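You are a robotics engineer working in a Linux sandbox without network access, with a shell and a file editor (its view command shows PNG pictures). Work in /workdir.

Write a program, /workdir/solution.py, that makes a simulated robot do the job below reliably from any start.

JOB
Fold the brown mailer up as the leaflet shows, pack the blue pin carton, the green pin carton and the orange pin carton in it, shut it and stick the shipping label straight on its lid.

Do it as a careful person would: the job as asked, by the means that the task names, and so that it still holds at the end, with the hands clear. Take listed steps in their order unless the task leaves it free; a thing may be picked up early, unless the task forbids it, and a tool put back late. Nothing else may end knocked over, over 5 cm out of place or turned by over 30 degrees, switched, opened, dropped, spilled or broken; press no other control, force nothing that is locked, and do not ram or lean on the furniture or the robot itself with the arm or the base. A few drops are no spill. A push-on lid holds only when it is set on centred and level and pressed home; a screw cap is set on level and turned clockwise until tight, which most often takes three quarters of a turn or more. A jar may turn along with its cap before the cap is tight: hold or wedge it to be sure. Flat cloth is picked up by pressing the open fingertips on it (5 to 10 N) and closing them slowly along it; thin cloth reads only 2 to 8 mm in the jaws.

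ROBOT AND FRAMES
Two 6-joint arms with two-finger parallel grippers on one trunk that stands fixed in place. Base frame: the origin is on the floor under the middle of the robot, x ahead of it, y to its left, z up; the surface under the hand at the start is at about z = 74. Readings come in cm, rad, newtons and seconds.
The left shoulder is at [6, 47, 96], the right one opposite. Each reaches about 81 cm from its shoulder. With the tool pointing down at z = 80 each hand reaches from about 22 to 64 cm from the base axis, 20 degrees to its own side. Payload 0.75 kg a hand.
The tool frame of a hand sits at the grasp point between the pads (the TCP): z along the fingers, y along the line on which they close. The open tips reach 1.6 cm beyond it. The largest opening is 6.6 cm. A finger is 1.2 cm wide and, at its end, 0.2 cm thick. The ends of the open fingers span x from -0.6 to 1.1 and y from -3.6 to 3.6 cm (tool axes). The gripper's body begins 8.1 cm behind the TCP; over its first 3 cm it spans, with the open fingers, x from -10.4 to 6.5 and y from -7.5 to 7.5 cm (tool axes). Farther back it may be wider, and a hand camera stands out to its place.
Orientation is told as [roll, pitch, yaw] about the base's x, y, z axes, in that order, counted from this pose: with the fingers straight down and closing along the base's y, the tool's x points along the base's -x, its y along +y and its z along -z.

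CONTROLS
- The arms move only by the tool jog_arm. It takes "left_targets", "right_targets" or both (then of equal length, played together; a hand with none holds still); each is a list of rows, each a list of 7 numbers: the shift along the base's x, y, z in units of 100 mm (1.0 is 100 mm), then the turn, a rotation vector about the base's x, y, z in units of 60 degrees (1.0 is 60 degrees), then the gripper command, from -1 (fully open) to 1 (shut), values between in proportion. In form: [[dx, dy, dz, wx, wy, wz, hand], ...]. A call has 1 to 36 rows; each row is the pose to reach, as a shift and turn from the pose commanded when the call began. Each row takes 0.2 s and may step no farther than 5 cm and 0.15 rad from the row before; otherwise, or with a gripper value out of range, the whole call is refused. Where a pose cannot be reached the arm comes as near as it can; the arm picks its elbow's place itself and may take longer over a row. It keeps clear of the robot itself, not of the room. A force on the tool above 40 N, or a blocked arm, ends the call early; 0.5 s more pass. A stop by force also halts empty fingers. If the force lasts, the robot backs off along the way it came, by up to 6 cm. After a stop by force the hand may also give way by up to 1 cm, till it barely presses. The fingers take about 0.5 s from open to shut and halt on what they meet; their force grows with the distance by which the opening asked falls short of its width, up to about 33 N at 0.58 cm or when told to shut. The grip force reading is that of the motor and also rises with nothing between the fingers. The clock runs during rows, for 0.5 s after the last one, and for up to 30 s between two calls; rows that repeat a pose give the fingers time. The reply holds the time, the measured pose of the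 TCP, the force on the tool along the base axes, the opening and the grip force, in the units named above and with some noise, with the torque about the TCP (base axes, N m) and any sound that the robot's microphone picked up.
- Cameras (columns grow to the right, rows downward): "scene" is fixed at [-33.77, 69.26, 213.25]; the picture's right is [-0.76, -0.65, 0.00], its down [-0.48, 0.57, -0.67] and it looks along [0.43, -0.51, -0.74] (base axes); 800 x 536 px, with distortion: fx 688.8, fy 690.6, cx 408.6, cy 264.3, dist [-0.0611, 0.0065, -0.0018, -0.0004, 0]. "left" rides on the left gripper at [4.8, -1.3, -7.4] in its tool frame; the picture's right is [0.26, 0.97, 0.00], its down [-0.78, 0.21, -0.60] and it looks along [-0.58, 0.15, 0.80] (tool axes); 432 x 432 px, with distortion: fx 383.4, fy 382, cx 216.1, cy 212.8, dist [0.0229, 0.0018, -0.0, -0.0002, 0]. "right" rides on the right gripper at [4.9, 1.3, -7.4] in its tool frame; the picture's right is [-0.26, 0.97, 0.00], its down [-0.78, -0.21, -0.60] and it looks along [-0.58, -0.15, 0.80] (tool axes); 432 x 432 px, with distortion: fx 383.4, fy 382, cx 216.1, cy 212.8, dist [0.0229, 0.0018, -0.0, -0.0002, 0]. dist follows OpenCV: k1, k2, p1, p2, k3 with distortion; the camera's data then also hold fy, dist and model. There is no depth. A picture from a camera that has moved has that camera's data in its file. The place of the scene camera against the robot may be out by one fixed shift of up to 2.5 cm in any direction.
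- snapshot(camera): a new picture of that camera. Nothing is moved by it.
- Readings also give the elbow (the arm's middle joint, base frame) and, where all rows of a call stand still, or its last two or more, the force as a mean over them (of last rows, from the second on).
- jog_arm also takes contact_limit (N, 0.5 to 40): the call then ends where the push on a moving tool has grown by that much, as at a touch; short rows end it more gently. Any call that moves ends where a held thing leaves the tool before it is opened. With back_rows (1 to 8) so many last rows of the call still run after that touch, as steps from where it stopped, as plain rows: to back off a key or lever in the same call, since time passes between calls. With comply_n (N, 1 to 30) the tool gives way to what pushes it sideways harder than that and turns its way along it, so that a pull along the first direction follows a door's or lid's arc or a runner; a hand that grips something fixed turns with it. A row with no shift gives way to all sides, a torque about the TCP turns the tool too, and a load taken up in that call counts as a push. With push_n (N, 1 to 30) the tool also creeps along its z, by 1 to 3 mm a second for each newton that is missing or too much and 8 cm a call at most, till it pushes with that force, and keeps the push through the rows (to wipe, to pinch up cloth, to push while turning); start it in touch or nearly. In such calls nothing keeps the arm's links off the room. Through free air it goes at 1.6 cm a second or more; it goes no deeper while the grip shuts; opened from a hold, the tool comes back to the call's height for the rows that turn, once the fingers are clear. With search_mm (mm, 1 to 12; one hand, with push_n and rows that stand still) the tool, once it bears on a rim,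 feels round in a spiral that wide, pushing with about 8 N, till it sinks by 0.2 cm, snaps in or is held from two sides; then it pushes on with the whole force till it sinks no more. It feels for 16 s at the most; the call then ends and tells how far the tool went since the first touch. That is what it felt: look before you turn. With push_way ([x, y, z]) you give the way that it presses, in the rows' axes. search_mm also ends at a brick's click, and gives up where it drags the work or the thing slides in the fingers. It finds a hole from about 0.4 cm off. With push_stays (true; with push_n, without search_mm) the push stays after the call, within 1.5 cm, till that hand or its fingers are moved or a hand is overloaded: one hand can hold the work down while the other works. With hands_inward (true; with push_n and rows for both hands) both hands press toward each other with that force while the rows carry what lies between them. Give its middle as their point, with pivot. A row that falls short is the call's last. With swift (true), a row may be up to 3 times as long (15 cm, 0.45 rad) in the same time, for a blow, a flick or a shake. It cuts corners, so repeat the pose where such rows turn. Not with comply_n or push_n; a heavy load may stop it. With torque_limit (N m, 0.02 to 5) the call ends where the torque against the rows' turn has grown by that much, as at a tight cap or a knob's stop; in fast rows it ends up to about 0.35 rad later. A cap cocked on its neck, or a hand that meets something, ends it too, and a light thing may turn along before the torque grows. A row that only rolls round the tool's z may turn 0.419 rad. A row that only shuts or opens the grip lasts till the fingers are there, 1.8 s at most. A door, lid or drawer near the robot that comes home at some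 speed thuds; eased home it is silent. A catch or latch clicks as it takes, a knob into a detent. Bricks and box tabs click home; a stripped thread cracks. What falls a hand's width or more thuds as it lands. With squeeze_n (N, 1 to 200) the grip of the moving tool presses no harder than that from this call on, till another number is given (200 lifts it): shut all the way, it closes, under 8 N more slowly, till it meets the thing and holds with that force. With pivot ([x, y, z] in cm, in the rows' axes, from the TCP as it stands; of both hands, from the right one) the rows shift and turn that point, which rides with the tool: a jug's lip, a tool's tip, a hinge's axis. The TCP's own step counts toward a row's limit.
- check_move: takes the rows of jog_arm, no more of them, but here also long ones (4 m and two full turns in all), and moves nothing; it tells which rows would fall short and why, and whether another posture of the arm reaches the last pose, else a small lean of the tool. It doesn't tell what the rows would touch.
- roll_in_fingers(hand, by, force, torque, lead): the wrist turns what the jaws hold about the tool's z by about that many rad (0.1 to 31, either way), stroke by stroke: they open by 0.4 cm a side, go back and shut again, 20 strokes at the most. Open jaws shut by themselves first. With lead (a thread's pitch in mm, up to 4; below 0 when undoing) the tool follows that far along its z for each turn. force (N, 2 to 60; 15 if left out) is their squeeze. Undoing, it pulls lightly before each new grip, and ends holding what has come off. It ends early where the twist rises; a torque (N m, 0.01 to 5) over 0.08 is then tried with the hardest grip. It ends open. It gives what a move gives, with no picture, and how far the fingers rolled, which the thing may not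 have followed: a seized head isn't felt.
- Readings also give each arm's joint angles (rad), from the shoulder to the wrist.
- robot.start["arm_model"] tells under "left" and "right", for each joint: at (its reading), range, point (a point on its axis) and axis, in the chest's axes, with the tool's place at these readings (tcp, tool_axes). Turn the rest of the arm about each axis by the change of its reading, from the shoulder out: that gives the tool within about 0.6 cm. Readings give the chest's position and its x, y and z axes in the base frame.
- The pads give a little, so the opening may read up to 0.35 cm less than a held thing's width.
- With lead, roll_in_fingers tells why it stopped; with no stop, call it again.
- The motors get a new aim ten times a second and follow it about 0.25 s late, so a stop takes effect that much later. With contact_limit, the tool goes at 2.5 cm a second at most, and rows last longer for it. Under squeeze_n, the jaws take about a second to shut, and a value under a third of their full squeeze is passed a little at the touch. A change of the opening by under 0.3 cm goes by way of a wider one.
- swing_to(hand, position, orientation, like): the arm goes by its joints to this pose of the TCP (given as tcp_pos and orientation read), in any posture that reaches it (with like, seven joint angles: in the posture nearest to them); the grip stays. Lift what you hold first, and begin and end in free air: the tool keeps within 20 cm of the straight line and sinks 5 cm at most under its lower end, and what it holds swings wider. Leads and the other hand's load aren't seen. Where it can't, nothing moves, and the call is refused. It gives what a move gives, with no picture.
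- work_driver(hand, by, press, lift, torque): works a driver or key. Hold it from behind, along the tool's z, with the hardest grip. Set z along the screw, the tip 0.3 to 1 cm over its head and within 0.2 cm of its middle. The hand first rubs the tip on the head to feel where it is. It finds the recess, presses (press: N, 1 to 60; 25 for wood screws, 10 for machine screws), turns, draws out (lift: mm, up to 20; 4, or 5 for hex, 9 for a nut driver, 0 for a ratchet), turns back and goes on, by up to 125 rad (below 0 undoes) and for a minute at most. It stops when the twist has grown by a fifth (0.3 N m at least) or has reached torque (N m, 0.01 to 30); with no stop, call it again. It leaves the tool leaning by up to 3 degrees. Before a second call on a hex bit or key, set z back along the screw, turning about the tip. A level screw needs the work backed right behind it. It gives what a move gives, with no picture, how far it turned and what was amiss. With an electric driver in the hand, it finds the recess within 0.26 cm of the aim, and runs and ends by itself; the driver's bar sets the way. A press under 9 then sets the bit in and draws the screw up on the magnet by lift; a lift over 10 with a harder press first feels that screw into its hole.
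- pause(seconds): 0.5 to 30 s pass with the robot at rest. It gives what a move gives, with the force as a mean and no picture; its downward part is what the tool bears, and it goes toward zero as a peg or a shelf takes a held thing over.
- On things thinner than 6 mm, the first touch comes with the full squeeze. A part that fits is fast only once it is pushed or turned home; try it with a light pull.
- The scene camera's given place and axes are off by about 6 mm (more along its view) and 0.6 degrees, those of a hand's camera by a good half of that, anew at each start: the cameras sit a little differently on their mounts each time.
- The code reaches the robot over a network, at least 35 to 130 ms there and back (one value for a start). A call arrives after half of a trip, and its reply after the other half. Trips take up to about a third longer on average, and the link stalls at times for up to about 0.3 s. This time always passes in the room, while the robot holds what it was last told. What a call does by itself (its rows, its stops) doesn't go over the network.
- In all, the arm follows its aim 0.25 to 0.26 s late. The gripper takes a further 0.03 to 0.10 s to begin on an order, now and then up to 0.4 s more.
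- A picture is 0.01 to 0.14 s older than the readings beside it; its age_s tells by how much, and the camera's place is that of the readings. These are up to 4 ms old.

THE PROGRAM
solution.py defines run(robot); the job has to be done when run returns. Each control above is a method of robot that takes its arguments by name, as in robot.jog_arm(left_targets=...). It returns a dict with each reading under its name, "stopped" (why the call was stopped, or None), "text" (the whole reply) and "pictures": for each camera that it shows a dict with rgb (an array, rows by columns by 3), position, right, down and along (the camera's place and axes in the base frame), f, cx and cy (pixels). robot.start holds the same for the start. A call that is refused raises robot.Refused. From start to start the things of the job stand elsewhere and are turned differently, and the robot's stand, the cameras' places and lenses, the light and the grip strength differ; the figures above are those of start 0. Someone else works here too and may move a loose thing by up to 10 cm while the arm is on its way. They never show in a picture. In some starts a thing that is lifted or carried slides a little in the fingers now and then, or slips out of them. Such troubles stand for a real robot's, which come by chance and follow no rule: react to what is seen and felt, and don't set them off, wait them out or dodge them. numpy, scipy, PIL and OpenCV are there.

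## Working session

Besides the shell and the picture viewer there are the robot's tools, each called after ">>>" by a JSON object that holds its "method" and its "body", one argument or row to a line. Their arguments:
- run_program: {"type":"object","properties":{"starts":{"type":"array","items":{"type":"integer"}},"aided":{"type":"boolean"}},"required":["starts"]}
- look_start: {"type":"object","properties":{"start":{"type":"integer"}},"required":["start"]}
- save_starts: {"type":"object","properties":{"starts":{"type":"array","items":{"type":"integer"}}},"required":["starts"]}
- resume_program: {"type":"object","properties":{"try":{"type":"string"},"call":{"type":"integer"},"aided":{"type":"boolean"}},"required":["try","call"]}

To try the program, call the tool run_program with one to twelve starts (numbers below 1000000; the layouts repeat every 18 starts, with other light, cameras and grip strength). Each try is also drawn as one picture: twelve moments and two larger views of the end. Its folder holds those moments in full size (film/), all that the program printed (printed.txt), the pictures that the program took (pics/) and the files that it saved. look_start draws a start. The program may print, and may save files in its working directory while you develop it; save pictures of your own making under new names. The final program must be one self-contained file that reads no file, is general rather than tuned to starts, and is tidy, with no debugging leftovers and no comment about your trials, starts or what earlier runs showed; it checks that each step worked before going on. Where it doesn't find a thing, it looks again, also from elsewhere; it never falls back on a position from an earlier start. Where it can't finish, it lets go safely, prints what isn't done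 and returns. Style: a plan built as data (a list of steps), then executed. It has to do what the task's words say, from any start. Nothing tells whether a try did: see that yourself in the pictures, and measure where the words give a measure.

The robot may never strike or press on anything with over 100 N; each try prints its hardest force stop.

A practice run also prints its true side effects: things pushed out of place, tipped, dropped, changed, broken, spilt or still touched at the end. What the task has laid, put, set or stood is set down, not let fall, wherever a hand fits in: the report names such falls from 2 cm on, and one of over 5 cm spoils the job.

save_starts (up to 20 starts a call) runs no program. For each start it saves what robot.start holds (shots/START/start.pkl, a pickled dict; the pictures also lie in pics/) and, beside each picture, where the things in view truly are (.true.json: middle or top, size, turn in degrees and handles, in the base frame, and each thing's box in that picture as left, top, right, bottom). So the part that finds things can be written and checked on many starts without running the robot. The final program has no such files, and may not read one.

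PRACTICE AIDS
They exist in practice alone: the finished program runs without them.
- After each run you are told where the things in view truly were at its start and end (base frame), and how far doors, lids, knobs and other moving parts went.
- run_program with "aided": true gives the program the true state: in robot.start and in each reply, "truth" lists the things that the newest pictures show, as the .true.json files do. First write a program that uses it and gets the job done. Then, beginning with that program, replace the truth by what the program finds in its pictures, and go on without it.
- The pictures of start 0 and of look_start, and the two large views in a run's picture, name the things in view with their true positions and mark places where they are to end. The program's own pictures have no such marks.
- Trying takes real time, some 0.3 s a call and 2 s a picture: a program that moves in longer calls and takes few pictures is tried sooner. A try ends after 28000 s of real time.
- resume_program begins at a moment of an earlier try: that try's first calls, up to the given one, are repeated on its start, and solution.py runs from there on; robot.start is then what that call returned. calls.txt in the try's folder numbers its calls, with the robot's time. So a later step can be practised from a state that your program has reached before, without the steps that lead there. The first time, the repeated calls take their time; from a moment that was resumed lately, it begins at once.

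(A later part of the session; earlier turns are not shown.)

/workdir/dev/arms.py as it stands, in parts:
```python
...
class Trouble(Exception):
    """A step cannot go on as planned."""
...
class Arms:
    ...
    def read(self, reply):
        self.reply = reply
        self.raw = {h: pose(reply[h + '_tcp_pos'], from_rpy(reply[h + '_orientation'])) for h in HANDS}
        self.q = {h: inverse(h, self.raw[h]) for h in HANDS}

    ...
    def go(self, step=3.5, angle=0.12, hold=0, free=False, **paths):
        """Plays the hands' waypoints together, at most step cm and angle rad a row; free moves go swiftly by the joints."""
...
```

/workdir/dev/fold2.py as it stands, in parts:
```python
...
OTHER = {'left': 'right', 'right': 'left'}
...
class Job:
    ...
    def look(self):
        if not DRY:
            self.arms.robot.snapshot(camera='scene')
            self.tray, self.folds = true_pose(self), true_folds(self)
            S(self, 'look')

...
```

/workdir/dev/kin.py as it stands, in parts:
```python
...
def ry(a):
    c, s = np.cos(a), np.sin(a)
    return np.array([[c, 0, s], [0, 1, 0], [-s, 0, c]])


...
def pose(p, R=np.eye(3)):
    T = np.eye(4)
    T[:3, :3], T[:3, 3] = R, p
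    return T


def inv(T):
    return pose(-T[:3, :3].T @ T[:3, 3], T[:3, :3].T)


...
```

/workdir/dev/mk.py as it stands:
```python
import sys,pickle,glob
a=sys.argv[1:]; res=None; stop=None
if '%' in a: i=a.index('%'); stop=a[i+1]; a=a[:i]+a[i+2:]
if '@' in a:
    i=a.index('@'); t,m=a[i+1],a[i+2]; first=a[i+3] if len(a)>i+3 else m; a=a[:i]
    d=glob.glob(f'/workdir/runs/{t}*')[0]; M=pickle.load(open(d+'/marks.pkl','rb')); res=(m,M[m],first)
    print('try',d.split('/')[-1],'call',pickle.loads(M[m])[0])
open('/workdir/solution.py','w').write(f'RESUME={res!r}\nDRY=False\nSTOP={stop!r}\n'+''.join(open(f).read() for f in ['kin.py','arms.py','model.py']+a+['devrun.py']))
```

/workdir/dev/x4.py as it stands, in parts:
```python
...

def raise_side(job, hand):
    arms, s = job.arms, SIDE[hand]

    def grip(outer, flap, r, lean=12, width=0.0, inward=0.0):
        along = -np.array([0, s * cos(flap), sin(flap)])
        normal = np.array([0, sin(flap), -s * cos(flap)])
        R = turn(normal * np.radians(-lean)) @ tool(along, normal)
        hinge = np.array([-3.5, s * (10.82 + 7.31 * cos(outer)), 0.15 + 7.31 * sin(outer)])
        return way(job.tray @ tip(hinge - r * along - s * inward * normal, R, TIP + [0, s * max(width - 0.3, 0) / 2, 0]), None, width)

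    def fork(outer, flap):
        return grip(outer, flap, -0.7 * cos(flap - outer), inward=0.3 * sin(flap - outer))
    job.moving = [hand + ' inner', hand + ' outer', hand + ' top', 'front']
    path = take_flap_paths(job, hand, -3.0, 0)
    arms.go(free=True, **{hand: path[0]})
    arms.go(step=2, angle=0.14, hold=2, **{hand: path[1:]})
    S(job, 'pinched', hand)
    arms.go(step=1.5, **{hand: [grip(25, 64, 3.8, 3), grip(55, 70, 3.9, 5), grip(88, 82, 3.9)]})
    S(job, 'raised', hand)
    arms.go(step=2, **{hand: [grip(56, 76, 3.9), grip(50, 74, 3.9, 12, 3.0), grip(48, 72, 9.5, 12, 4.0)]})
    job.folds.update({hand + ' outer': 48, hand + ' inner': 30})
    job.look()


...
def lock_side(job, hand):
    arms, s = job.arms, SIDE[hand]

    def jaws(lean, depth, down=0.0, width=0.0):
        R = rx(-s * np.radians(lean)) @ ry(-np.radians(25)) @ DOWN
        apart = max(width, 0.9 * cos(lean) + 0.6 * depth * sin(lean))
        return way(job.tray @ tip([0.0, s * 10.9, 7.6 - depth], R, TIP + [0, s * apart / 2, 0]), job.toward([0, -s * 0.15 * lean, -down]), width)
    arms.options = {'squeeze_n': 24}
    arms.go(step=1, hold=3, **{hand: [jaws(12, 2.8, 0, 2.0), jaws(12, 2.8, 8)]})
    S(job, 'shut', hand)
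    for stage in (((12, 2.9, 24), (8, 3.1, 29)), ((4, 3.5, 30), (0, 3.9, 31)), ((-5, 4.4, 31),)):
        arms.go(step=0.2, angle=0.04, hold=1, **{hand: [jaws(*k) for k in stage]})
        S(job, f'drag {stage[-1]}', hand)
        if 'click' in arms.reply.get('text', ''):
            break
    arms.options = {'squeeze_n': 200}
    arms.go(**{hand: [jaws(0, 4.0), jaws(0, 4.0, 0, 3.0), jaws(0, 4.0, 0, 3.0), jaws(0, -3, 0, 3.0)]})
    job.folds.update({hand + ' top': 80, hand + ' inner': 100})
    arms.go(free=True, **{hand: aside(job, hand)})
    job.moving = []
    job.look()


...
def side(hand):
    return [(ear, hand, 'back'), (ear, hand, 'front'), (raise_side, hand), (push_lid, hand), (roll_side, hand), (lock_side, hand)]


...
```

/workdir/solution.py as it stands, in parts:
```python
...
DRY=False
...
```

```bash
cd /workdir; grep -n "def on_ridge" -A48 dev/x4_old.py; cat dev/s2.out | cut -c1-200 | head -70; cat dev/srch.py dev/s2.py
```

```text
226:def on_ridge(job, hand, out, z, width, inward=0.0, down=0.0):
227-    """The lower fingertip against the outer wall and the upper finger across the wall's top."""
228-    s = SIDE[hand]
229-    R = rz(s * np.radians(6)) @ rx(-s * np.radians(68)) @ DOWN
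230-    return way(job.tray @ tip([0.5, s * (11.0 + out), z], R, TIP + [0, s * width / 2, 0]), job.toward([0, -s * inward, -down]), width)
231-
232-
233-def take_ridge(job, hand):
234-    arms = job.arms
235-    job.moving = [hand + ' inner', hand + ' outer', hand + ' top', 'front']
236-    arms.go(free=True, **{hand: on_ridge(job, hand, 9, 7, 6.6)})
237-    arms.go(step=1.5, **{hand: [on_ridge(job, hand, 5, 3.9, 6.6), on_ridge(job, hand, 0, 3.9, 6.6, 3)]})
238-    job.folds.update({hand + ' outer': 90, hand + ' top': 30, hand + ' inner': 78})
239-    S(job, 'up', hand)
240-    arms.go(hold=2, **{hand: on_ridge(job, hand, 0, 3.9, 4.4, 5)})
241-    S(job, 'closed', hand)
242-    for z, down in ((3.6, 14), (3.4, 28)):
243-        arms.go(hold=1, **{hand: on_ridge(job, hand, 0, z, 4.4, 9, down)})
244-        S(job, f'pressed {down}', hand)
245-    job.folds.update({hand + ' top': 85})
246-
247-
248-def lock_side(job, hand):
249-    arms = job.arms
250-    job.moving = [hand + ' inner', hand + ' outer', hand + ' top', 'front']
251-    arms.go(hold=2, **{hand: on_ridge(job, hand, 0, 3.2, 4.4, 8, 37)})
252-    S(job, 'pressed', hand)
253-    arms.go(step=1.5, **{hand: [on_ridge(job, hand, 0, 3.9, 4.4), on_ridge(job, hand, 0, 4.2, 6.6)]})
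254-    S(job, 'eased', hand)
255-    arms.go(step=1.5, angle=0.14, **{hand: [caliper(job, hand, 95, 6.6), caliper(job, hand, 120)]})
256-    S(job, 'astride', hand)
257-    arms.go(step=1.2, **{hand: [caliper(job, hand, b) for b in (145, 160)]})
258-    S(job, 'bend', hand)
259-
260-
261-def close_side(job, hand):
262-    arms = job.arms
263-    s = SIDE[hand]
264-
265-    def jaws(roll, width, down=0.0, depth=4.0):
266-        R = rx(s * np.radians(roll)) @ ry(-np.radians(25)) @ DOWN
267-        apart = max(width, (0.9 + 1.8 * sin(abs(roll))) / cos(roll))
268-        return way(job.tray @ tip([-0.3, s * 10.75, 7.5 - depth + 1.7], R, TIP + [0, s * apart / 2, -1.8]), -down * UP, width)
269-    for roll, width, down in ((0, 2.2, 0), (0, 0, 0), (6, 0, 8), (0, 1.0, 0), (0, 1.6, 0), (0, 3.5, 0)):
270-        arms.go(step=1, angle=0.05, hold=2, **{hand: jaws(roll, width, down)})
271-        S(job, f'roll {roll} {width}', hand)
272-    arms.go(**{hand: arms.aim[hand] @ pose([0, 0, -7])})
273-    job.moving = []
274-    job.look()
tuck
1.47 (40, 8, 60, 1) {}
1.23 (36, 8, 60, 1) {}
1.03 (40, 2, 60, 1) {}
0.93 (32, 8, 60, 1) {'lim': np.float64(0.93)}
0.81 (40, 8, 0, -1) {'far': np.float64(0.98), 'plate': np.float64(0.83), 'front': np.float64(0.81), 'left inner': np.float64(0.99)}
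0.74 (36, 2, 60, 1) {'lim': np.float64(0.74)}
wing
0.85 (39, 60, -1) {'sing': np.float64(0.85), 'tuck': np.float64(0.99)}
0.73 (36, 60, -1) {'sing': np.float64(0.73), 'tuck': np.float64(0.99)}
0.62 (33, 60, -1) {'sing': np.float64(0.62), 'tuck': np.float64(0.99)}
0.54 (30, 60, -1) {'sing': np.float64(0.54), 'tuck': np.float64(0.99)}
0.11 (30, 75, -1) {'tuck': np.float64(0.11)}
0.11 (33, 75, -1) {'tuck': np.float64(0.11)}
vee
1.8 (30, 15, 15, 1) {}
1.67 (33, 15, 15, 1) {}
1.61 (30, 15, 25, 1) {}
1.48 (36, 15, 15, 1) {}
1.42 (33, 15, 25, 1) {}
1.32 (30, 30, 15, 1) {}
1.32 (30, 0, 15, 1) {}
1.3 (30, 15, 37, 1) {}
1.3 (33, 30, 15, 1) {}
1.29 (36, 30, 15, 1) {}
import sys, itertools
from scipy.spatial import cKDTree
from PIL import Image
DRY=True; RESUME=None; STOP=None
src=open('/workdir/dev/dz.py').read()
exec(''.join(open('/workdir/dev/'+f).read() for f in ['kin.py','arms.py','model.py','fold2.py','x4.py']))
exec(src[src.index('def loft'):].replace('def hand(','def handpts(').replace('=hand(T,w)','=handpts(T,w)').replace('pr(hand(T,w))','pr(handpts(T,w))'))
SHUT={'front':86,'back':88,**{h+k:v for h in HANDS for k,v in((' outer',90),(' top',80),(' inner',100),(' front ear',90),(' back ear',90))}}
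def margins(hand,states,skip=(),geo=True):
    """states: (tray,folds,T,w); margins scaled so that 1 is comfortable"""
    M={}; last=None
    def put(k,v): M[k]=min(M.get(k,9),v)
    for B,f,T,w in states:
        q=inverse(hand,T)
        if q is None: return {'reach':-9}
        put('far',(59.5-np.linalg.norm(T[:3,3]-T[:3,2]*WRIST-[6,47*SIDE[hand],96]))/3)
        put('sing',(q[4]-0.2)/0.35); put('lim',min((q-Q_LOW).min() if False else 9,(Q_HIGH-q).min(),(q-Q_LOW)[[1,2,3,5]].min())/0.35)
        if last is not None and abs(q-last).max()>1.5: put('jump',-1)
        last=q
    if min(M.values())<0.2 or not geo: return M
    for B,f,T,w in states:
        P=handpts(T,w); m=PART!='tip'; P=P[m]
        put('table',(P[:,2].min()-74)/1.5); put('plate',(np.hypot(np.maximum(P[:,0]-19,0),np.maximum(P[:,2]-83,0)).min())/2)
        for n,F in panel_frames(f).items():
            if n not in skip: put(n,pdist(apply(inv(B@F),P),PANELS[n][3]).min()/1.2)
    return M
def best(gen,n=6):
    R=[]
    for key,M in gen: R.append((min(M.values()),key,{k:round(v,2) for k,v in M.items() if v<1.0}))
    R.sort(key=lambda r:-r[0])
    for r in R[:n]: print(round(r[0],2),r[1],r[2],flush=True)
exec(open('srch.py').read())
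def tuck():
    for x,y,lam,fl in itertools.product((32,36,40),(-4,2,8),(0,15,30,45,60,75,90),(1,-1)):
        B=pose([x,y,74]); st=[]
        for a in (0,30,60,90,115):
            f={**SHUT,'tuck':a}; R=tool([-cos(lam),-sin(lam),0],[0,0,fl])
            st.append((B,f,B@panel_frames(f)['tuck']@pose([28,8.0 if lam>50 else 6,0.15],R),0.3))
        yield (x,y,lam,fl),margins('left',st,('tuck',))
print('tuck'); best(tuck())
def wing():
    for x,e,fl in itertools.product((30,33,36,39),(0,15,30,45,60,75),(1,-1)):
        B=pose([x,0,74]); st=[]
        for a in (0,20,40,60):
            f={**SHUT,'tuck':62,'left wing':a}; R=tool([-sin(e),-cos(e),0],[0,0,fl])
            st.append((B,f,B@panel_frames(f)['left wing']@pose([19.8,14.4,0.15],R),0.3))
        yield (x,e,fl),margins('left',st,('left wing',))
print('wing'); best(wing())
def vee():
    for x,e,dg,fl in itertools.product((30,33,36,39),(0,15,30,45,60),(15,25,37,50),(1,-1)):
        B=pose([x,0,74]); st=[]
        for a,lid,w in ((28,0,5.4),(70,0,5.4),(108,0,5.4),(108,25,4.1),(108,52,4.1)):
            f={**SHUT,'tuck':62,'left wing':a,'lid':lid}
            R=tool([-sin(e),-cos(dg)*cos(e),sin(dg)*cos(e)],[0,fl*sin(dg),fl*cos(dg)])
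            p=[21,9.7+3*cos(a)+0.15*sin(a),0.15+3*sin(a)-0.15*cos(a)]
            st.append((B,f,B@panel_frames(f)['lid']@tip(p,R,TIP+[0,fl*w/2,0]),w))
        yield (x,e,dg,fl),margins('left',st,('left wing','lid'))
print('vee'); best(vee(),10)
```

```bash
cd /workdir/dev; python3 - <<'E'
s=open('x4.py').read()
s=s.replace('''def raise_side(job, hand):''','''def square_front(job, hand):
    arms = job.arms
    foot, R = np.array([-5.65, 0, 0.15]), ry(np.radians(0 if DRY else np.clip(87.5 - job.folds['front'], -7, 7)))
    job.moving = ['front']
    arms.go(hold=1, **{hand: job.tray @ pose(foot - R @ foot, R) @ inv(job.tray) @ arms.aim[hand]})
    job.moving = []
    job.look()


def raise_side(job, hand):''')
s=s.replace("(push_lid, hand), (roll_side, hand)","(push_lid, hand), (square_front, OTHER[hand]), (roll_side, hand)")
s=s.replace("arms.go(step=1, hold=3, **{hand: [jaws(12, 2.8, 0, 2.0), jaws(12, 2.8, 8)]})","arms.go(step=1, hold=5, **{hand: [jaws(12, 2.8, 0, 2.0), jaws(12, 2.8, 4)]})")
s=s.replace('''        if 'click' in arms.reply.get('text', ''):
            break
    arms.options = {'squeeze_n': 200}
''','''        if DRY or 'click' in arms.reply.get('text', ''):
            break
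    else:
        raise Trouble('no click')
    arms.options = {'squeeze_n': 200}
''')
open('x4.py','w').write(s)
E
python3 mk.py fold2.py x1.py x4.py % pack_orange_0 @ 053 roll_side_right square_front_left
```

```text
try 053_start7 call 95
```

>>> {"method": "resume_program", "body": {
  "try": "053",
  "call": 95,
  "aided": true
}}

```text
refused: try: one of 042_start7, 043_start7, 044_start7, 045_start7, 046_start7, 047_start7, 048_start7, 049_start7, 050_start7, 051_start7, 052_start7, 053_start7
```

```bash
cd /workdir; ls runs | tail -2; cat $(ls -d runs/* | tail -1)/out.txt | cut -c1-220
```

```text
052_start7
053_start7
== shift_tray_left_42_3 call 63 t 115.9
[66] bears l: e[-0.    0.02 -0.01] F[ 2. -4. 25.] w0.21 | [42.4, 3.1, 74.2] y1 t0 front=86 back=77 Li=29 Lbe=-17 Ri=35 Rbe~-12
[67] look | [42.4, 3.1, 74.2] y1 t0 front=86 back=77 Li=29 Lbe=-17 Ri=35 Rbe~-12
== ear_right_back call 67 t 119.7
[70] ear 15 r: e[ 0.16 -0.28 -0.25] F[ 5.  2. -3.] w0.0 | [42.4, 3.1, 74.2] y1 t0 front=85 back=82 Li~29 Lbe~-17 Ri=35 Rbe=22
[71] ear 45 r: e[ 0.23 -0.19 -0.17] F[ 5.  1. -2.] w0.0 | [42.4, 3.1, 74.2] y1 t0 front=85 back=83 Li~29 Lbe~-17 Ri=35 Rbe=47
[72] ear 105 r: e[ 0.16 -0.28 -0.07] F[ 0. -2.  1.] w0.0 | [42.4, 3.1, 74.2] y1 t0 front=85 back=83 Li~29 Lbe~-17 Ri=35 Rbe=94
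[73] ear 170 r: e[-0.24 -0.07 -0.17] F[-4. -3.  3.] w0.0 | [42.4, 3.1, 74.2] y1 t0 front=85 back=80 Li~29 Lbe~-17 Ri~35 Rbe=147
[77] look | [42.4, 3.1, 74.2] y1 t0 front=85 back=79 Li~29 Lbe~-17 Ri=35 Rbe=80
== ear_right_front call 77 t 137.9
[80] ear 15 r: e[-0.05 -0.12 -0.17] F[-3. -3.  2.] w0.0 | [42.4, 3.1, 74.2] y1 t0 front=85 back=79 Li~29 Lbe~-17 Ri=35 Rfe=2 Rbe=80
[81] ear 45 r: e[-0.25 -0.22 -0.25] F[-4. -3.  2.] w0.0 | [42.4, 3.1, 74.2] y1 t0 front=85 back=79 Li~29 Lbe~-17 Ri=35 Rfe=28 Rbe=80
[82] ear 105 r: e[ 0.16 -0.26 -0.21] F[-3. -3.  1.] w0.0 | [42.4, 3.1, 74.2] y1 t0 front=85 back=79 Li~29 Lbe~-17 Ri=35 Rfe=98 Rbe=80
[83] ear 170 r: e[ 1.28 -1.    0.09] F[ 4. -2.  1.] w0.0 | [42.3, 3.1, 74.2] y1 t0 front=83 back=79 Li~29 Lbe~-17 Ri=35 Rfe=159 Rbe=80
[87] look | [42.3, 3.1, 74.2] y1 t0 front=83 back=79 Li~29 Lbe=-17 Ri=35 Rfe=88 Rbe~80
== raise_side_right call 87 t 151.8
[89] pinched r: e[-0.12  0.18 -0.12] F[-2.  0.  1.] w0.21 | [42.3, 3.1, 74.2] y0 t0 front=83 back=79 Li~29 Lbe~-17 Ro=2 Rt=6 Ri=54 Rfe=88 Rbe=80
[90] raised r: e[-0.3  -0.42 -0.69] F[-3. -5. -3.] w0.21 | [42.4, 3.2, 74.4] y1 t2 front=85 back=79 Li~29 Lbe~-17 Ro=82 Rt=-4 Ri=5 Rfe=88 Rbe=87
[92] look | [42.4, 3.2, 74.2] y1 t0 front=82 back=79 Li~29 Lbe=-17 Ro~82 Ri=26 Rfe=88 Rbe~87
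== push_lid_right call 92 t 162.3
[95] look | [42.4, 3.2, 74.2] y1 t0 front=82 back=90 Li=29 Lbe=-17 Ro~82 Ri~26 Rfe~88 Rbe~87
== roll_side_right call 95 t 170.0
[97] near r: e[ 0.04 -0.28 -0.58] F[-1. -2. -3.] w6.55 l: e[-0.23  0.07 -0.09] F[-1. -1. 20.] w0.27 | [42.4, 3.2, 74.2] y1 t0 front=83 back=88 Li~29 Lbe~-17 Ro=90 Rt=5 Ri=30 Rfe=90 Rbe=90
[98] bend 65 r: e[ 0.31 -0.33 -0.16] F[-1. -4.  2.] w5.71 l: e[-0.22  0.07 -0.09] F[-1. -1. 20.] w0.27 | [42.4, 3.2, 74.2] y1 t0 front=83 back=88 Li~29 Lbe~-17 Ro=90 Rt=11 Ri=56 Rfe=90 Rbe=90
[99] bend 95 r: e[ 0.1  -0.01  0.13] F[-3. -4.  2.] w5.31 l: e[-0.22  0.08 -0.09] F[-0. -1. 21.] w0.27 | [42.4, 3.2, 74.2] y1 t0 front=83 back=88 Li~29 Lbe~-17 Ro=90 Rt=13 Ri=82 Rfe=90 Rbe=90
[100] bend 130 r: e[ 0.11 -0.05  0.07] F[-2. -4.  2.] w3.59 l: e[-0.18  0.09 -0.1 ] F[-1. -0. 21.] w0.29 | [42.6, 3.3, 74.2] y2 t0 front=83 back=88 Li~29 Lbe~-17 Ro=88 Rt=7 Ri=124 Rfe=89 Rbe=89
[101] bend 160 r: e[-0.32  0.29  0.12] F[-5. -4.  5.] w2.06 l: e[-0.13  0.13 -0.1 ] F[ 0. -1. 20.] w0.29 | [42.7, 3.4, 74.1] y3 t0 front=83 back=88 Li~29 Lbe~-17 Ro=90 Rt=20 Ri=133 Rfe=90 Rbe=90
== lock_side_right call 101 t 181.4
[102] shut r: e[-0.52  0.32 -0.29] F[2. 3. 4.] w1.45 | [42.7, 3.5, 74.1] y3 t0 front=83 back=88 Li~29 Lbe~-17 Ro=90 Rt=36 Ri=129 Rfe=90 Rbe=90
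[103] drag (8, 3.1, 29) r: e[-0.84  0.05 -1.5 ] F[ 4.  5. 16.] w0.99 | [42.7, 3.4, 74.1] y3 t0 front=83 back=88 Li~29 Lbe~-17 Ro=90 Rt=59 Ri=121 Rfe=90 Rbe=90
[104] drag (0, 3.9, 31) r: e[-0.89  0.06 -0.84] F[-3. -2. 24.] w0.84 | [42.7, 3.4, 74.1] y3 t0 front=83 back=88 Li~29 Lbe~-17 Ro=90 Rt=61 Ri=119 Rfe=90 Rbe=90
[105] drag (-5, 4.4, 31) r: e[-0.89  0.11 -0.39] F[ -7. -10.  31.] w0.86 | [42.7, 3.4, 74.2] y3 t0 front=83 back=88 Li~29 Lbe~-17 Ro=90 Rt=61 Ri=118 Rfe=90 Rbe=90
[108] look | [42.7, 3.4, 74.2] y3 t0 front=83 back=88 Li=29 Lbe=-17 Ro~51 Rt~33 Ri~75 Rfe=88 Rbe~85
== shift_tray_left_38_0_0 call 108 t 193.1
[110] look | [37.9, 0.2, 74.1] y-2 t0 front=90 back=87 Li=29 Lbe=-17 Ro~51 Rt~33 Ri~75 Rfe=88 Rbe~85
== release_left call 110 t 195.5
[113] look | [39.8, -0.3, 74.1] y-5 t0 front~54 back~84 Li=29 Lbe~-17 Ro=50 Rt=33 Ri=74 Rfe=88 Rbe~85
== take_wall_right call 113 t 199.5
[115] held r: e[-0.02  0.39 -0.03] F[-1.  0.  2.] w0.0 | [39.8, -0.3, 74.1] y-6 t0 front=38 back=79 Li~29 Lbe~-17 Ro=50 Rt=33 Ri=74 Rfe=88 Rbe=80
[116] look | [39.8, -0.3, 74.1] y-6 t0 front=38 back=79 Li~29 Lbe~-17 Ro=50 Rt=33 Ri=74 Rfe=88 Rbe=80
== shift_tray_right_42_-2 call 116 t 204.6
[120] bears r: e[-0.63 -1.01 -1.59] F[ 0.  2. 19.] w0.0 | [39.1, -0.6, 76.3] y5 t22 front=22 back=84 Li=29 Lbe~-17 Ro=50 Rt=33 Ri=75 Rfe=69 Rbe=81
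[121] look | [39.1, -0.6, 76.3] y5 t22 front=22 back=84 Li=29 Lbe~-17 Ro=50 Rt=33 Ri=75 Rfe=69 Rbe=81
== ear_left_back call 121 t 209.5
[124] ear 15 l: e[ 0.72  0.39 -0.15] F[ 6.  2. -2.] w0.0 | [38.9, -0.5, 76.3] y6 t23 front=23 back~84 Lo=5 Li=29 Lbe=-17 Ro=50 Rt=33 Ri=74 Rfe=69 Rbe=81
[125] ear 45 l: e[ 1.64  1.62 -0.2 ] F[ 7.  6. -1.] w0.0 | [38.4, -0.3, 76.4] y8 t23 front=24 back~84 Lo=10 Li=24 Lbe=-17 Ro=51 Rt=33 Ri=74 Rfe=69 Rbe=81
[126] ear 105 l: e[ 2.07  2.74 -0.47] F[ 4. 12.  1.] w0.0 | [36.9, 0.1, 76.6] y16 t24 front=24 back=73 Lo=33 Lt=-2 Li~24 Lbe=-91 Ro=52 Rt=33 Ri=74 Rfe=69 Rbe=80
[127] ear 170 l: e[ 2.45  3.07 -0.65] F[-0. 14.  2.] w0.0 | [39.2, -1.4, 77.2] y6 t23 front=23 back=75 Lo=74 Li~24 Lbe=-47 Ro=54 Rt=33 Ri=73 Rfe=69 Rbe=80
[131] look | [36.1, -0.1, 76.4] y22 t24 front=24 back~92 Lo=35 Li~24 Lbe=-56 Ro=52 Rt=32 Ri=74 Rfe=69 Rbe=88
== ear_left_front call 131 t 228.0
   ! 132 ["left hand out of reach, approached as far as the arm can: row 27 (row 27: the arm would meet the robot's body; short by 3.0 cm and 0.017 rad)"]
   ! 133 ["left hand out of reach, approached as far as the arm can: row 1 (row 1: the arm would meet the robot's body; short by 1.6 cm and 0.0 rad)"]
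[134] ear 15 l: e[-1.44  2.36  6.79] F[ 1. -3. -1.] w0.0 | [36.2, -0.1, 76.4] y22 t24 front=24 back~92 Lo=32 Li=30 Lbe~-56 Lw=4 Ro=52 Rt=32 Ri=74 Rfe=69 Rbe=88
Traceback (most recent call last):
  File "solution.py", line 1280, in run
    p[0](job,*p[1:])
    ~~~~^^^^^^^^^^^^
  File "solution.py", line 978, in ear
    arms.go(step=1.3, **{hand: [ear_finger(job, hand, wall, a) for a in stage]})
    ~~~~~~~^^^^^^^^^^^^^^^^^^^^^^^^^^^^^^^^^^^^^^^^^^^^^^^^^^^^^^^^^^^^^^^^^^^^^
  File "solution.py", line 207, in go
    commands = {h: self.commands(h, rows[h] + rows[h][-1:] * hold, h in paths) for h in HANDS}
                   ~~~~~~~~~~~~~^^^^^^^^^^^^^^^^^^^^^^^^^^^^^^^^^^^^^^^^^^^^^^
  File "solution.py", line 226, in commands
    q = joints(hand, T)
  File "solution.py", line 128, in joints
    raise Trouble(f'the {hand} hand cannot reach {T[:3, 3].round(1)}')
<run_path>.Trouble: the left hand cannot reach [26.9 12.7 78.6]
```

>>> {"method": "resume_program", "body": {
  "try": "053_start7",
  "call": 95,
  "aided": true
}}

```text
start 7: the program ran to its end; ended at 190 s after 12 calls; force stops 0; side effects: mailer front is still touched; mailer right side is still touched; mailer right inner is still touched; picture: runs/054_start7/film.png
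truly, at the start (base frame, cm): brown mailer middle [34.5, -1.0, 74.1], turned -88.0 degrees; blue pin carton middle [51.0, 28.6, 74.8], turned -180.0 degrees; brown mailer inside top [34.9, -1.0, 74.3], turned -88.0 degrees; green pin carton middle [52.8, 21.8, 74.8], turned -9.0 degrees; orange pin carton middle [55.2, 35.8, 74.8], turned -17.0 degrees; shipping label middle [43.1, -52.7, 81.5], turned -108.0 degrees; brown mailer right outer wall middle [35.1, -15.5, 74.1], turned to -0.0 degrees (shut 90.0, open 0.0); brown mailer left inner wall middle [33.7, 21.4, 74.1], turned to 0.0 degrees (shut 90.0, open 0.0); brown mailer right front ear middle [25.8, -14.4, 74.1], turned to -0.0 degrees (shut 90.0, open 0.0); brown mailer left wall top middle [33.8, 17.5, 74.1], turned to 0.0 degrees (shut 90.0, open 0.0); brown mailer right wall top middle [35.2, -19.5, 74.1], turned to 0.0 degrees (shut 90.0, open 0.0); brown mailer front wall middle [25.2, -1.4, 74.1], turned to -0.0 degrees (shut 90.0, open 0.0); brown mailer right back ear middle [44.2, -13.7, 74.1], turned to 0.0 degrees (shut 90.0, open 0.0); brown mailer left outer wall middle [34.0, 13.5, 74.1], turned to -0.0 degrees (shut 90.0, open 0.0); brown mailer back wall middle [43.8, -0.7, 74.1], turned to -0.0 degrees (shut 90.0, open 0.0); brown mailer left back ear middle [43.2, 12.3, 74.1], turned to 0.0 degrees (shut 90.0, open 0.0)
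truly, at the end (base frame, cm): brown mailer middle [42.6, 3.4, 74.2], turned -88.0 degrees; blue pin carton middle [34.3, 48.1, 74.8], turned -90.0 degrees; brown mailer inside top [43.0, 3.4, 74.4], turned -88.0 degrees; green pin carton middle [26.4, 47.9, 74.8], turned 90.0 degrees; orange pin carton middle [42.4, 48.6, 74.8], turned -91.0 degrees; shipping label middle [43.1, -52.7, 81.5], turned -108.0 degrees; brown mailer right front ear middle [40.0, -7.2, 77.6], turned to 89.9 degrees (shut 90.0, open 0.0); brown mailer right inner wall middle [43.0, -6.8, 78.2], turned to 119.5 degrees (shut 90.0, open 0.0); brown mailer right outer wall middle [43.1, -7.4, 77.9], turned to 90.3 degrees (shut 90.0, open 0.0); brown mailer right wall top middle [43.0, -7.1, 81.7], turned to 60.2 degrees (shut 90.0, open 0.0); brown mailer right back ear middle [46.3, -7.0, 77.8], turned to 89.9 degrees (shut 90.0, open 0.0); brown mailer left front ear middle [36.5, 16.2, 77.7], turned to 0.1 degrees (shut 90.0, open 0.0); brown mailer front wall middle [37.0, 3.2, 77.8], turned to 90.8 degrees (shut 90.0, open 0.0); brown mailer left outer wall middle [42.0, 17.9, 74.2], turned to 0.5 degrees (shut 90.0, open 0.0); brown mailer right lid wing middle [49.0, -8.8, 87.0], turned to 0.1 degrees (shut 90.0, open 0.0); brown mailer back wall middle [48.4, 3.6, 77.9], turned to 88.0 degrees (shut 90.0, open 0.0)
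truly, parts that move: brown mailer right outer wall turns from 90 (shut) to 0 (open) degrees: -0 at the start, -0 to 90.4 on the way, 90.3 at the end; brown mailer left inner wall turns from 90 (shut) to 0 (open) degrees: 0 at the start, 0 to 29.2 on the way, 29.2 at the end; brown mailer right front ear turns from 90 (shut) to 0 (open) degrees: -0 at the start, -0 to 159.1 on the way, 89.9 at the end; brown mailer left wall top turns from 90 (shut) to 0 (open) degrees: 0 at the start, 0 to 0.6 on the way, 0.5 at the end; brown mailer right wall top turns from 90 (shut) to 0 (open) degrees: 0 at the start, -3.5 to 60.2 on the way, 60.2 at the end; brown mailer front wall turns from 90 (shut) to 0 (open) degrees: -0 at the start, -0 to 90.8 on the way, 90.8 at the end; brown mailer right back ear turns from 90 (shut) to 0 (open) degrees: 0 at the start, -18 to 147.8 on the way, 89.9 at the end; brown mailer left outer wall turns from 90 (shut) to 0 (open) degrees: -0 at the start, -0 to 0.7 on the way, 0.5 at the end
```

```bash
cd /workdir; ls runs | tail -1; cat $(ls -d runs/* | tail -1)/out.txt | cut -c1-200
```

```text
054_start7
== square_front_left call 95 t 170.1
[97] look | [42.4, 3.2, 74.2] y1 t0 front=90 back=90 Li=29 Lbe=-17 Ro~82 Ri~26 Rfe~88 Rbe~87
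== roll_side_right call 97 t 171.2
[99] near r: e[ 0.14 -0.3  -0.64] F[-1. -4. -2.] w6.55 l: e[-0.04  0.03 -0.07] F[ 0. -0. 21.] w0.23 | [42.4, 3.2, 74.1] y1 t0 front=90 back=88 Li~29 Lbe~-17 Ro=90 Rt=5 Ri=30 Rfe=90 Rbe=90
[100] bend 65 r: e[ 0.38 -0.39 -0.09] F[-3. -5.  3.] w5.71 l: e[-0.03  0.04 -0.07] F[ 0. -0. 21.] w0.23 | [42.4, 3.2, 74.2] y1 t0 front=91 back=88 Li~29 Lbe~-17 Ro=90 Rt=11 Ri=56 Rfe=90 Rbe=90
[101] bend 95 r: e[ 0.12 -0.01  0.15] F[-3. -4.  2.] w5.42 l: e[-0.02  0.04 -0.08] F[-1.  0. 21.] w0.23 | [42.4, 3.2, 74.2] y1 t0 front=91 back=88 Li~29 Lbe~-17 Ro=90 Rt=13 Ri=82 Rfe=90 Rbe=90
[102] bend 130 r: e[ 0.01 -0.08 -0.01] F[-3. -4.  3.] w3.7 l: e[ 0.    0.06 -0.08] F[ 0.  1. 21.] w0.23 | [42.5, 3.2, 74.1] y1 t0 front=91 back=88 Li~29 Lbe~-17 Ro=88 Rt=8 Ri=123 Rfe=89 Rbe=89
[103] bend 160 r: e[-0.42  0.23  0.05] F[-5. -6.  5.] w2.06 l: e[ 0.04  0.09 -0.09] F[ 1.  0. 20.] w0.23 | [42.5, 3.3, 74.1] y2 t0 front=91 back=88 Li~29 Lbe~-17 Ro=90 Rt=14 Ri=139 Rfe=90 Rbe=90
== lock_side_right call 103 t 182.5
[104] shut r: e[-0.58  0.39 -0.29] F[ 1.  3. -0.] w1.7 | [42.6, 3.4, 74.1] y2 t0 front=91 back=88 Li~29 Lbe~-17 Ro=90 Rt=23 Ri=136 Rfe=90 Rbe=90
[105] drag (8, 3.1, 29) r: e[-0.53  0.09 -0.23] F[-4. -5. 29.] w1.07 | [42.6, 3.4, 74.1] y2 t0 front=91 back=88 Li~29 Lbe~-17 Ro=90 Rt=49 Ri=125 Rfe=90 Rbe=90
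[106] drag (0, 3.9, 31) r: e[-0.57  0.06 -0.68] F[-1. -1. 26.] w0.84 | [42.6, 3.4, 74.1] y2 t0 front=91 back=88 Li~29 Lbe~-17 Ro=90 Rt=60 Ri=120 Rfe=90 Rbe=90
[107] drag (-5, 4.4, 31) r: e[-0.61  0.09 -0.12] F[ -7. -10.  31.] w0.84 | [42.6, 3.4, 74.2] y2 t1 front=91 back=88 Li~29 Lbe~-17 Ro=90 Rt=60 Ri=120 Rfe=90 Rbe=90
Traceback (most recent call last):
  File "solution.py", line 1291, in run
    p[0](job,*p[1:])
    ~~~~^^^^^^^^^^^^
  File "solution.py", line 1074, in lock_side
    raise Trouble('no click')
<run_path>.Trouble: no click
```

```bash
cd /workdir; cat runs/047*/out.txt | cut -c1-215; grep -n "def raise_side" -A32 dev/x4_old.py; tail -5 dev/x4_old.py; cat runs/045*/out.txt runs/046*/out.txt | cut -c1-215 | head -50
```

```text
== lock_side_right call 118 t 208.9
[119] pressed r: e[-0.17  0.12 -0.56] F[ 2. -1. 32.] w5.04 | [42.3, 3.5, 74.1] y2 t0 front=91 back=90 Li~29 Lbe~-17 Ro=88 Rt=80 Ri=64 Rfe=89 Rbe=89
[120] eased r: e[ 0.19 -0.23 -0.45] F[ 1. -1. -4.] w6.59 | [42.4, 3.5, 74.2] y2 t0 front=92 back=90 Li~29 Lbe~-17 Ro=84 Rt=41 Ri=70 Rfe=89 Rbe=89
[121] astride r: e[-0.07  0.02 -0.1 ] F[-2. -4.  2.] w3.91 | [42.2, 3.5, 74.1] y1 t0 front=91 back=89 Li~29 Lbe=-17 Ro=90 Rt=45 Ri=81 Rfe=90 Rbe=90
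[122] bend r: e[-0.15  0.12 -0.03] F[-2. -3.  1.] w2.29 | [42.4, 3.6, 74.1] y2 t0 front=91 back=89 Li~29 Lbe~-17 Ro=89 Rt=55 Ri=103 Rfe=90 Rbe=89
== close_side_right call 122 t 216.7
[123] roll 0 2.2 r: e[-0.18 -0.04 -0.02] F[-5. -5.  3.] w2.21 | [42.4, 3.6, 74.1] y2 t0 front=91 back=89 Li~29 Lbe~-17 Ro=90 Rt=56 Ri=106 Rfe=90 Rbe=90
[124] roll 0 0 r: e[ 0.12  0.11 -0.11] F[ 2.  5. -1.] w0.86 | [42.5, 3.7, 74.1] y2 t0 front=91 back=89 Li~29 Lbe~-17 Ro=90 Rt=62 Ri=118 Rfe=90 Rbe=90
[125] roll 6 0 r: e[-0.    0.08 -0.12] F[-2. -4. 10.] w0.88 | [42.5, 3.7, 74.1] y2 t0 front=91 back=89 Li~29 Lbe~-17 Ro=90 Rt=62 Ri=118 Rfe=90 Rbe=90
[126] roll 0 1.0 r: e[-0.3   0.06 -0.58] F[3. 6. 0.] w1.05 | [42.5, 3.7, 74.1] y2 t0 front=91 back=89 Li~29 Lbe~-17 Ro=90 Rt=61 Ri=117 Rfe=90 Rbe=90
[127] roll 0 1.6 r: e[ 0.1  -0.1  -0.02] F[-1. -2.  0.] w1.6 | [42.5, 3.7, 74.1] y3 t0 front=91 back=89 Li~29 Lbe~-17 Ro=90 Rt=60 Ri=112 Rfe=90 Rbe=90
[128] roll 0 3.5 r: e[ 0.11 -0.09  0.05] F[-3. -5.  2.] w3.53 | [42.5, 3.7, 74.1] y3 t0 front=91 back=89 Li~29 Lbe~-17 Ro=88 Rt=52 Ri=96 Rfe=89 Rbe=89
[130] look | [42.4, 3.7, 74.1] y2 t0 front=92 back=89 Li~29 Lbe~-17 Ro=51 Rt=41 Ri=74 Rfe=88 Rbe=86
== take_ridge_right2 call 130 t 227.8
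[132] up r: e[-0.02  0.04 -0.09] F[-6. -9.  5.] w6.57 | [42.4, 3.7, 74.1] y2 t0 front=91 back=86 Li~29 Lbe~-17 Ro=90 Rt=40 Ri=74 Rfe=90 Rbe=90
[133] closed r: e[ 0.1   0.14 -0.06] F[ 1. -2.  2.] w4.41 | [42.5, 3.8, 74.1] y2 t0 front=91 back=86 Li~29 Lbe~-17 Ro=90 Rt=40 Ri=74 Rfe=90 Rbe=90
[134] pressed 14 r: e[-0.04  0.01 -0.4 ] F[ 5. -3. 12.] w4.56 | [42.5, 3.8, 74.1] y2 t0 front=91 back=86 Li~29 Lbe~-17 Ro=89 Rt=63 Ri=74 Rfe=90 Rbe=89
[135] pressed 28 r: e[-0.25  0.08 -0.6 ] F[ 3. -1. 22.] w4.91 | [42.5, 3.8, 74.1] y2 t0 front=91 back=86 Li~29 Lbe~-17 Ro=89 Rt=77 Ri=76 Rfe=90 Rbe=89
== leave_left call 135 t 237.2
153:def raise_side(job, hand):
154-    arms, s = job.arms, SIDE[hand]
155-
156-    def grip(outer, flap, r, lean=12, width=0.0, inward=0.0):
157-        along = -np.array([0, s * cos(flap), sin(flap)])
158-        normal = np.array([0, sin(flap), -s * cos(flap)])
159-        R = turn(normal * np.radians(-lean)) @ tool(along, normal)
160-        hinge = np.array([-3.5, s * (10.82 + 7.31 * cos(outer)), 0.15 + 7.31 * sin(outer)])
161-        return way(job.tray @ tip(hinge - r * along - s * inward * normal, R, TIP + [0, s * max(width - 0.3, 0) / 2, 0]), None, width)
162-
163-    def fork(outer, flap):
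164-        return grip(outer, flap, -0.7 * cos(flap - outer), inward=0.3 * sin(flap - outer))
165-    job.moving = [hand + ' inner', hand + ' outer', hand + ' top', 'front']
166-    path = take_flap_paths(job, hand, -3.0, 0)
167-    arms.go(free=True, **{hand: path[0]})
168-    arms.go(step=2, angle=0.14, hold=2, **{hand: path[1:]})
169-    S(job, 'pinched', hand)
170-    arms.go(step=1.5, **{hand: [grip(25, 64, 3.8, 3), grip(55, 70, 3.9, 5), grip(72, 78, 3.9, 8)]})
171-    S(job, 'raised', hand)
172-    arms.go(step=1.5, **{hand: [grip(66, 80, 3.9, 8, 2), grip(62, 84, 3.9, 12, 3.0), grip(62, 84, 1.5, 12, 3.0), grip(62, 82, -0.8, 12, 3.0)]})
173-    S(job, 'deep', hand)
174-    arms.go(hold=3, step=0.7, **{hand: [grip(62, 76, -0.7, 12, 1.5), grip(62, 72, -0.6)]})
175-    S(job, 'clamped', hand)
176-    for stage in (((42, 88),), ((22, 104), (8, 110)), ((45, 108), (84, 104))):
177-        arms.go(step=1.5, **{hand: [fork(o, f) for o, f in stage]})
178-        S(job, f'at {stage[-1]}', hand)
179-    arms.go(step=2.5, **{hand: [fork(52, 104), grip(50, 104, 1.0, 12, 2.5), grip(50, 104, 4, 12, 4.0), grip(48, 100, 9.5, 12, 4.0)]})
180-    job.folds.update({hand + ' outer': 48, hand + ' top': 45, hand + ' inner': 25})
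181-    job.look()
182-
183-
184-CALIPER = {65: (50, 10, 2.3, -2.0), 80: (40, 11, 2.3, -2.0), 95: (26, 15, 2.3, -1.8), 110: (20, 17, 2.5, -1.5), 130: (15, 22, 3.1, -1.0), 160: (8, 26, 3.1, -0.4), 180: (0, 28, 3.1, 0)}
185-
    job.arms.aim = {h: stand_by(job, h) for h in HANDS}


PLAN = [(setup,), (start_back,), (raise_back,), (crease_back,), (take_front,), (shift_tray, 'left', 42, 3), (ear, 'right', 'back'), (ear, 'right', 'front'),
        (raise_side, 'right'), (roll_side, 'right'), (seat, 'right'), (push_lid, 'right'), (take_ridge, 'right'), (lock_side, 'right'), (close_side, 'right'), (take_ridge, 'right'), (leave, 'left')]
== push_lid_right call 110 t 192.2
[113] look | [42.3, 3.4, 74.1] y1 t0 front=91 back=90 Li=29 Lbe=-17 Ro~51 Rt~23 Ri~74 Rfe~88 Rbe~82
== take_ridge_right call 113 t 199.5
[115] up r: e[ 0.04  0.05 -0.  ] F[-5. -8.  6.] w6.57 | [42.3, 3.4, 74.1] y1 t0 front=91 back=90 Li~29 Lbe=-17 Ro=90 Rt=23 Ri=73 Rfe=90 Rbe~82
[116] closed r: e[0.19 0.13 0.11] F[ 1. -3.  3.] w4.39 | [42.4, 3.5, 74.1] y2 t0 front=91 back=90 Li~29 Lbe=-17 Ro=90 Rt=23 Ri=73 Rfe=90 Rbe~82
[117] pressed 14 r: e[-0.07  0.13 -0.14] F[ 5. -4. 12.] w4.56 | [42.4, 3.5, 74.1] y2 t0 front=91 back=90 Li~29 Lbe=-17 Ro=90 Rt=31 Ri=86 Rfe=90 Rbe~82
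[118] pressed 28 r: e[-0.19  0.06 -0.51] F[ 6. -0. 21.] w4.85 | [42.4, 3.5, 74.1] y2 t0 front=91 back=90 Li~29 Lbe=-17 Ro=88 Rt=65 Ri=82 Rfe=89 Rbe~82
== lock_side_right call 118 t 208.9
[119] let go r: e[-0.24  0.1  -0.55] F[ 3. -4. 21.] w4.81 l: e[-0.09  0.06 -0.37] F[ 1.  1. -2.] w2.96 | [42.3, 3.5, 74.3] y2 t1 front=84 back=90 Li~29 Lbe=-17 Ro=88 Rt=70 Ri=78 Rfe=89 Rbe~82
[120] near r: e[-0.25  0.08 -0.58] F[ 3. -5. 20.] w4.79 l: e[-0.22  0.24  0.36] F[-6.  6.  2.] w3.0 | [42.3, 3.5, 74.3] y2 t1 front=83 back=90 Li~29 Lbe~-17 Ro=88 Rt=72 Ri=76 Rfe=89 Rbe~82
[122] shut r: e[ 0.09 -0.21 -0.72] F[  1. -13.   7.] w4.72 l: e[-0.09  0.18  0.06] F[-8. 22.  6.] w3.0 | [42.0, 3.3, 74.8] y5 t4 front=82 back=90 Li~29 Lbe~-17 Ro=90 Rt=66 Ri=114 Rfe=90 Rbe~82
[123] pressed r: e[ 0.11 -0.28 -0.58] F[ 3. -7. 26.] w4.85 l: e[-0.09  0.13  0.08] F[-4. 13. -0.] w2.98 | [42.0, 3.3, 74.8] y5 t4 front=82 back=90 Li~29 Lbe~-17 Ro=90 Rt=68 Ri=112 Rfe=90 Rbe~82
[124] off r: e[-1.65  1.48 -0.61] F[ 2.  2. 20.] w4.85 l: e[-0.58 -0.68 -0.05] F[  5. -12.  -4.] w3.07 | [40.7, 4.8, 74.5] y2 t2 front=82 back=90 Li~29 Lbe~-17 Ro=90 Rt=68 Ri=110 Rfe=90 Rbe~82
[126] look | [41.1, 4.3, 74.1] y6 t0 front=80 back=89 Li~29 Lbe~-17 Ro=90 Rt=58 Ri=108 Rfe=89 Rbe~82
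== leave_left call 126 t 223.6
[128] look | [41.9, 4.5, 75.1] y3 t9 front=67 back=85 Li~29 Lbe~-17 Ro=77 Rt=38 Ri=73 Rfe=84 Rbe=88
== end call 128 t 225.4
== lock_side_right call 118 t 208.9
[120] near r: e[-0.23  0.03 -0.62] F[ 2. -6. 21.] w4.77 l: e[-0.61  0.39  0.2 ] F[-9. 12.  6.] w3.15 | [42.3, 3.5, 74.3] y1 t1 front=84 back=89 Li~29 Lbe~-17 Ro=88 Rt=75 Ri=72 Rfe=89 Rbe=89
[122] shut 8.5 r: e[ 0.12 -0.25 -0.79] F[ 2. -7.  7.] w4.83 l: e[-0.47  0.23  0.06] F[-8. 12.  4.] w3.15 | [42.1, 3.2, 74.6] y5 t2 front=85 back=89 Li~29 Lbe~-17 Ro=89 Rt=69 Ri=95 Rfe=89 Rbe=89
[123] shut 9.2 r: e[ 0.16 -0.31 -0.8 ] F[ 2. -6.  5.] w4.79 l: e[-0.46  0.04  0.07] F[-7. 12.  4.] w3.07 | [41.9, 3.2, 74.9] y6 t4 front=86 back=89 Li~29 Lbe~-17 Ro=90 Rt=74 Ri=98 Rfe=90 Rbe=90
[124] shut 9.7 r: e[ 0.31 -0.47 -0.81] F[ 2. -8.  8.] w4.81 l: e[-0.31  0.05  0.04] F[-8. 15.  5.] w3.02 | [41.9, 3.1, 74.9] y7 t4 front=87 back=89 Li~29 Lbe~-17 Ro=90 Rt=71 Ri=104 Rfe=90 Rbe=90
[125] pressed r: e[ 0.31 -0.57 -0.62] F[  3. -10.  26.] w4.81 l: e[-0.3   0.    0.05] F[-7. 11.  3.] w3.0 | [41.9, 3.0, 75.0] y7 t5 front=87 back=89 Li~29 Lbe~-17 Ro=90 Rt=71 Ri=105 Rfe=90 Rbe=90
[126] more r: e[ 0.32 -0.6  -0.66] F[  1. -12.  25.] w4.85 l: e[-0.26  0.15  0.03] F[-8. 19.  5.] w3.02 | [41.8, 3.0, 75.0] y7 t4 front=87 back=89 Li~29 Lbe~-17 Ro=90 Rt=70 Ri=105 Rfe=90 Rbe=90
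[127] pressed r: e[ 0.36 -0.61 -0.46] F[  1. -14.  31.] w4.85 l: e[-0.26  0.12  0.03] F[-6. 14.  2.] w3.0 | [41.8, 3.0, 75.0] y7 t4 front=87 back=89 Li~29 Lbe~-17 Ro=90 Rt=70 Ri=105 Rfe=90 Rbe=90
[128] off r: e[-1.33  1.1  -0.49] F[ 3.  2. 24.] w4.96 l: e[-0.6  -0.6  -0.42] F[  5. -12.  -6.] w3.21 | [40.8, 4.6, 74.8] y4 t3 front=82 back=89 Li~29 Lbe~-17 Ro=90 Rt=70 Ri=106 Rfe=90 Rbe=90
[130] look | [41.9, 3.7, 74.1] y7 t0 front=79 back=88 Li~29 Lbe~-17 Ro=89 Rt=56 Ri=102 Rfe=89 Rbe=89
== leave_left call 130 t 227.3
```

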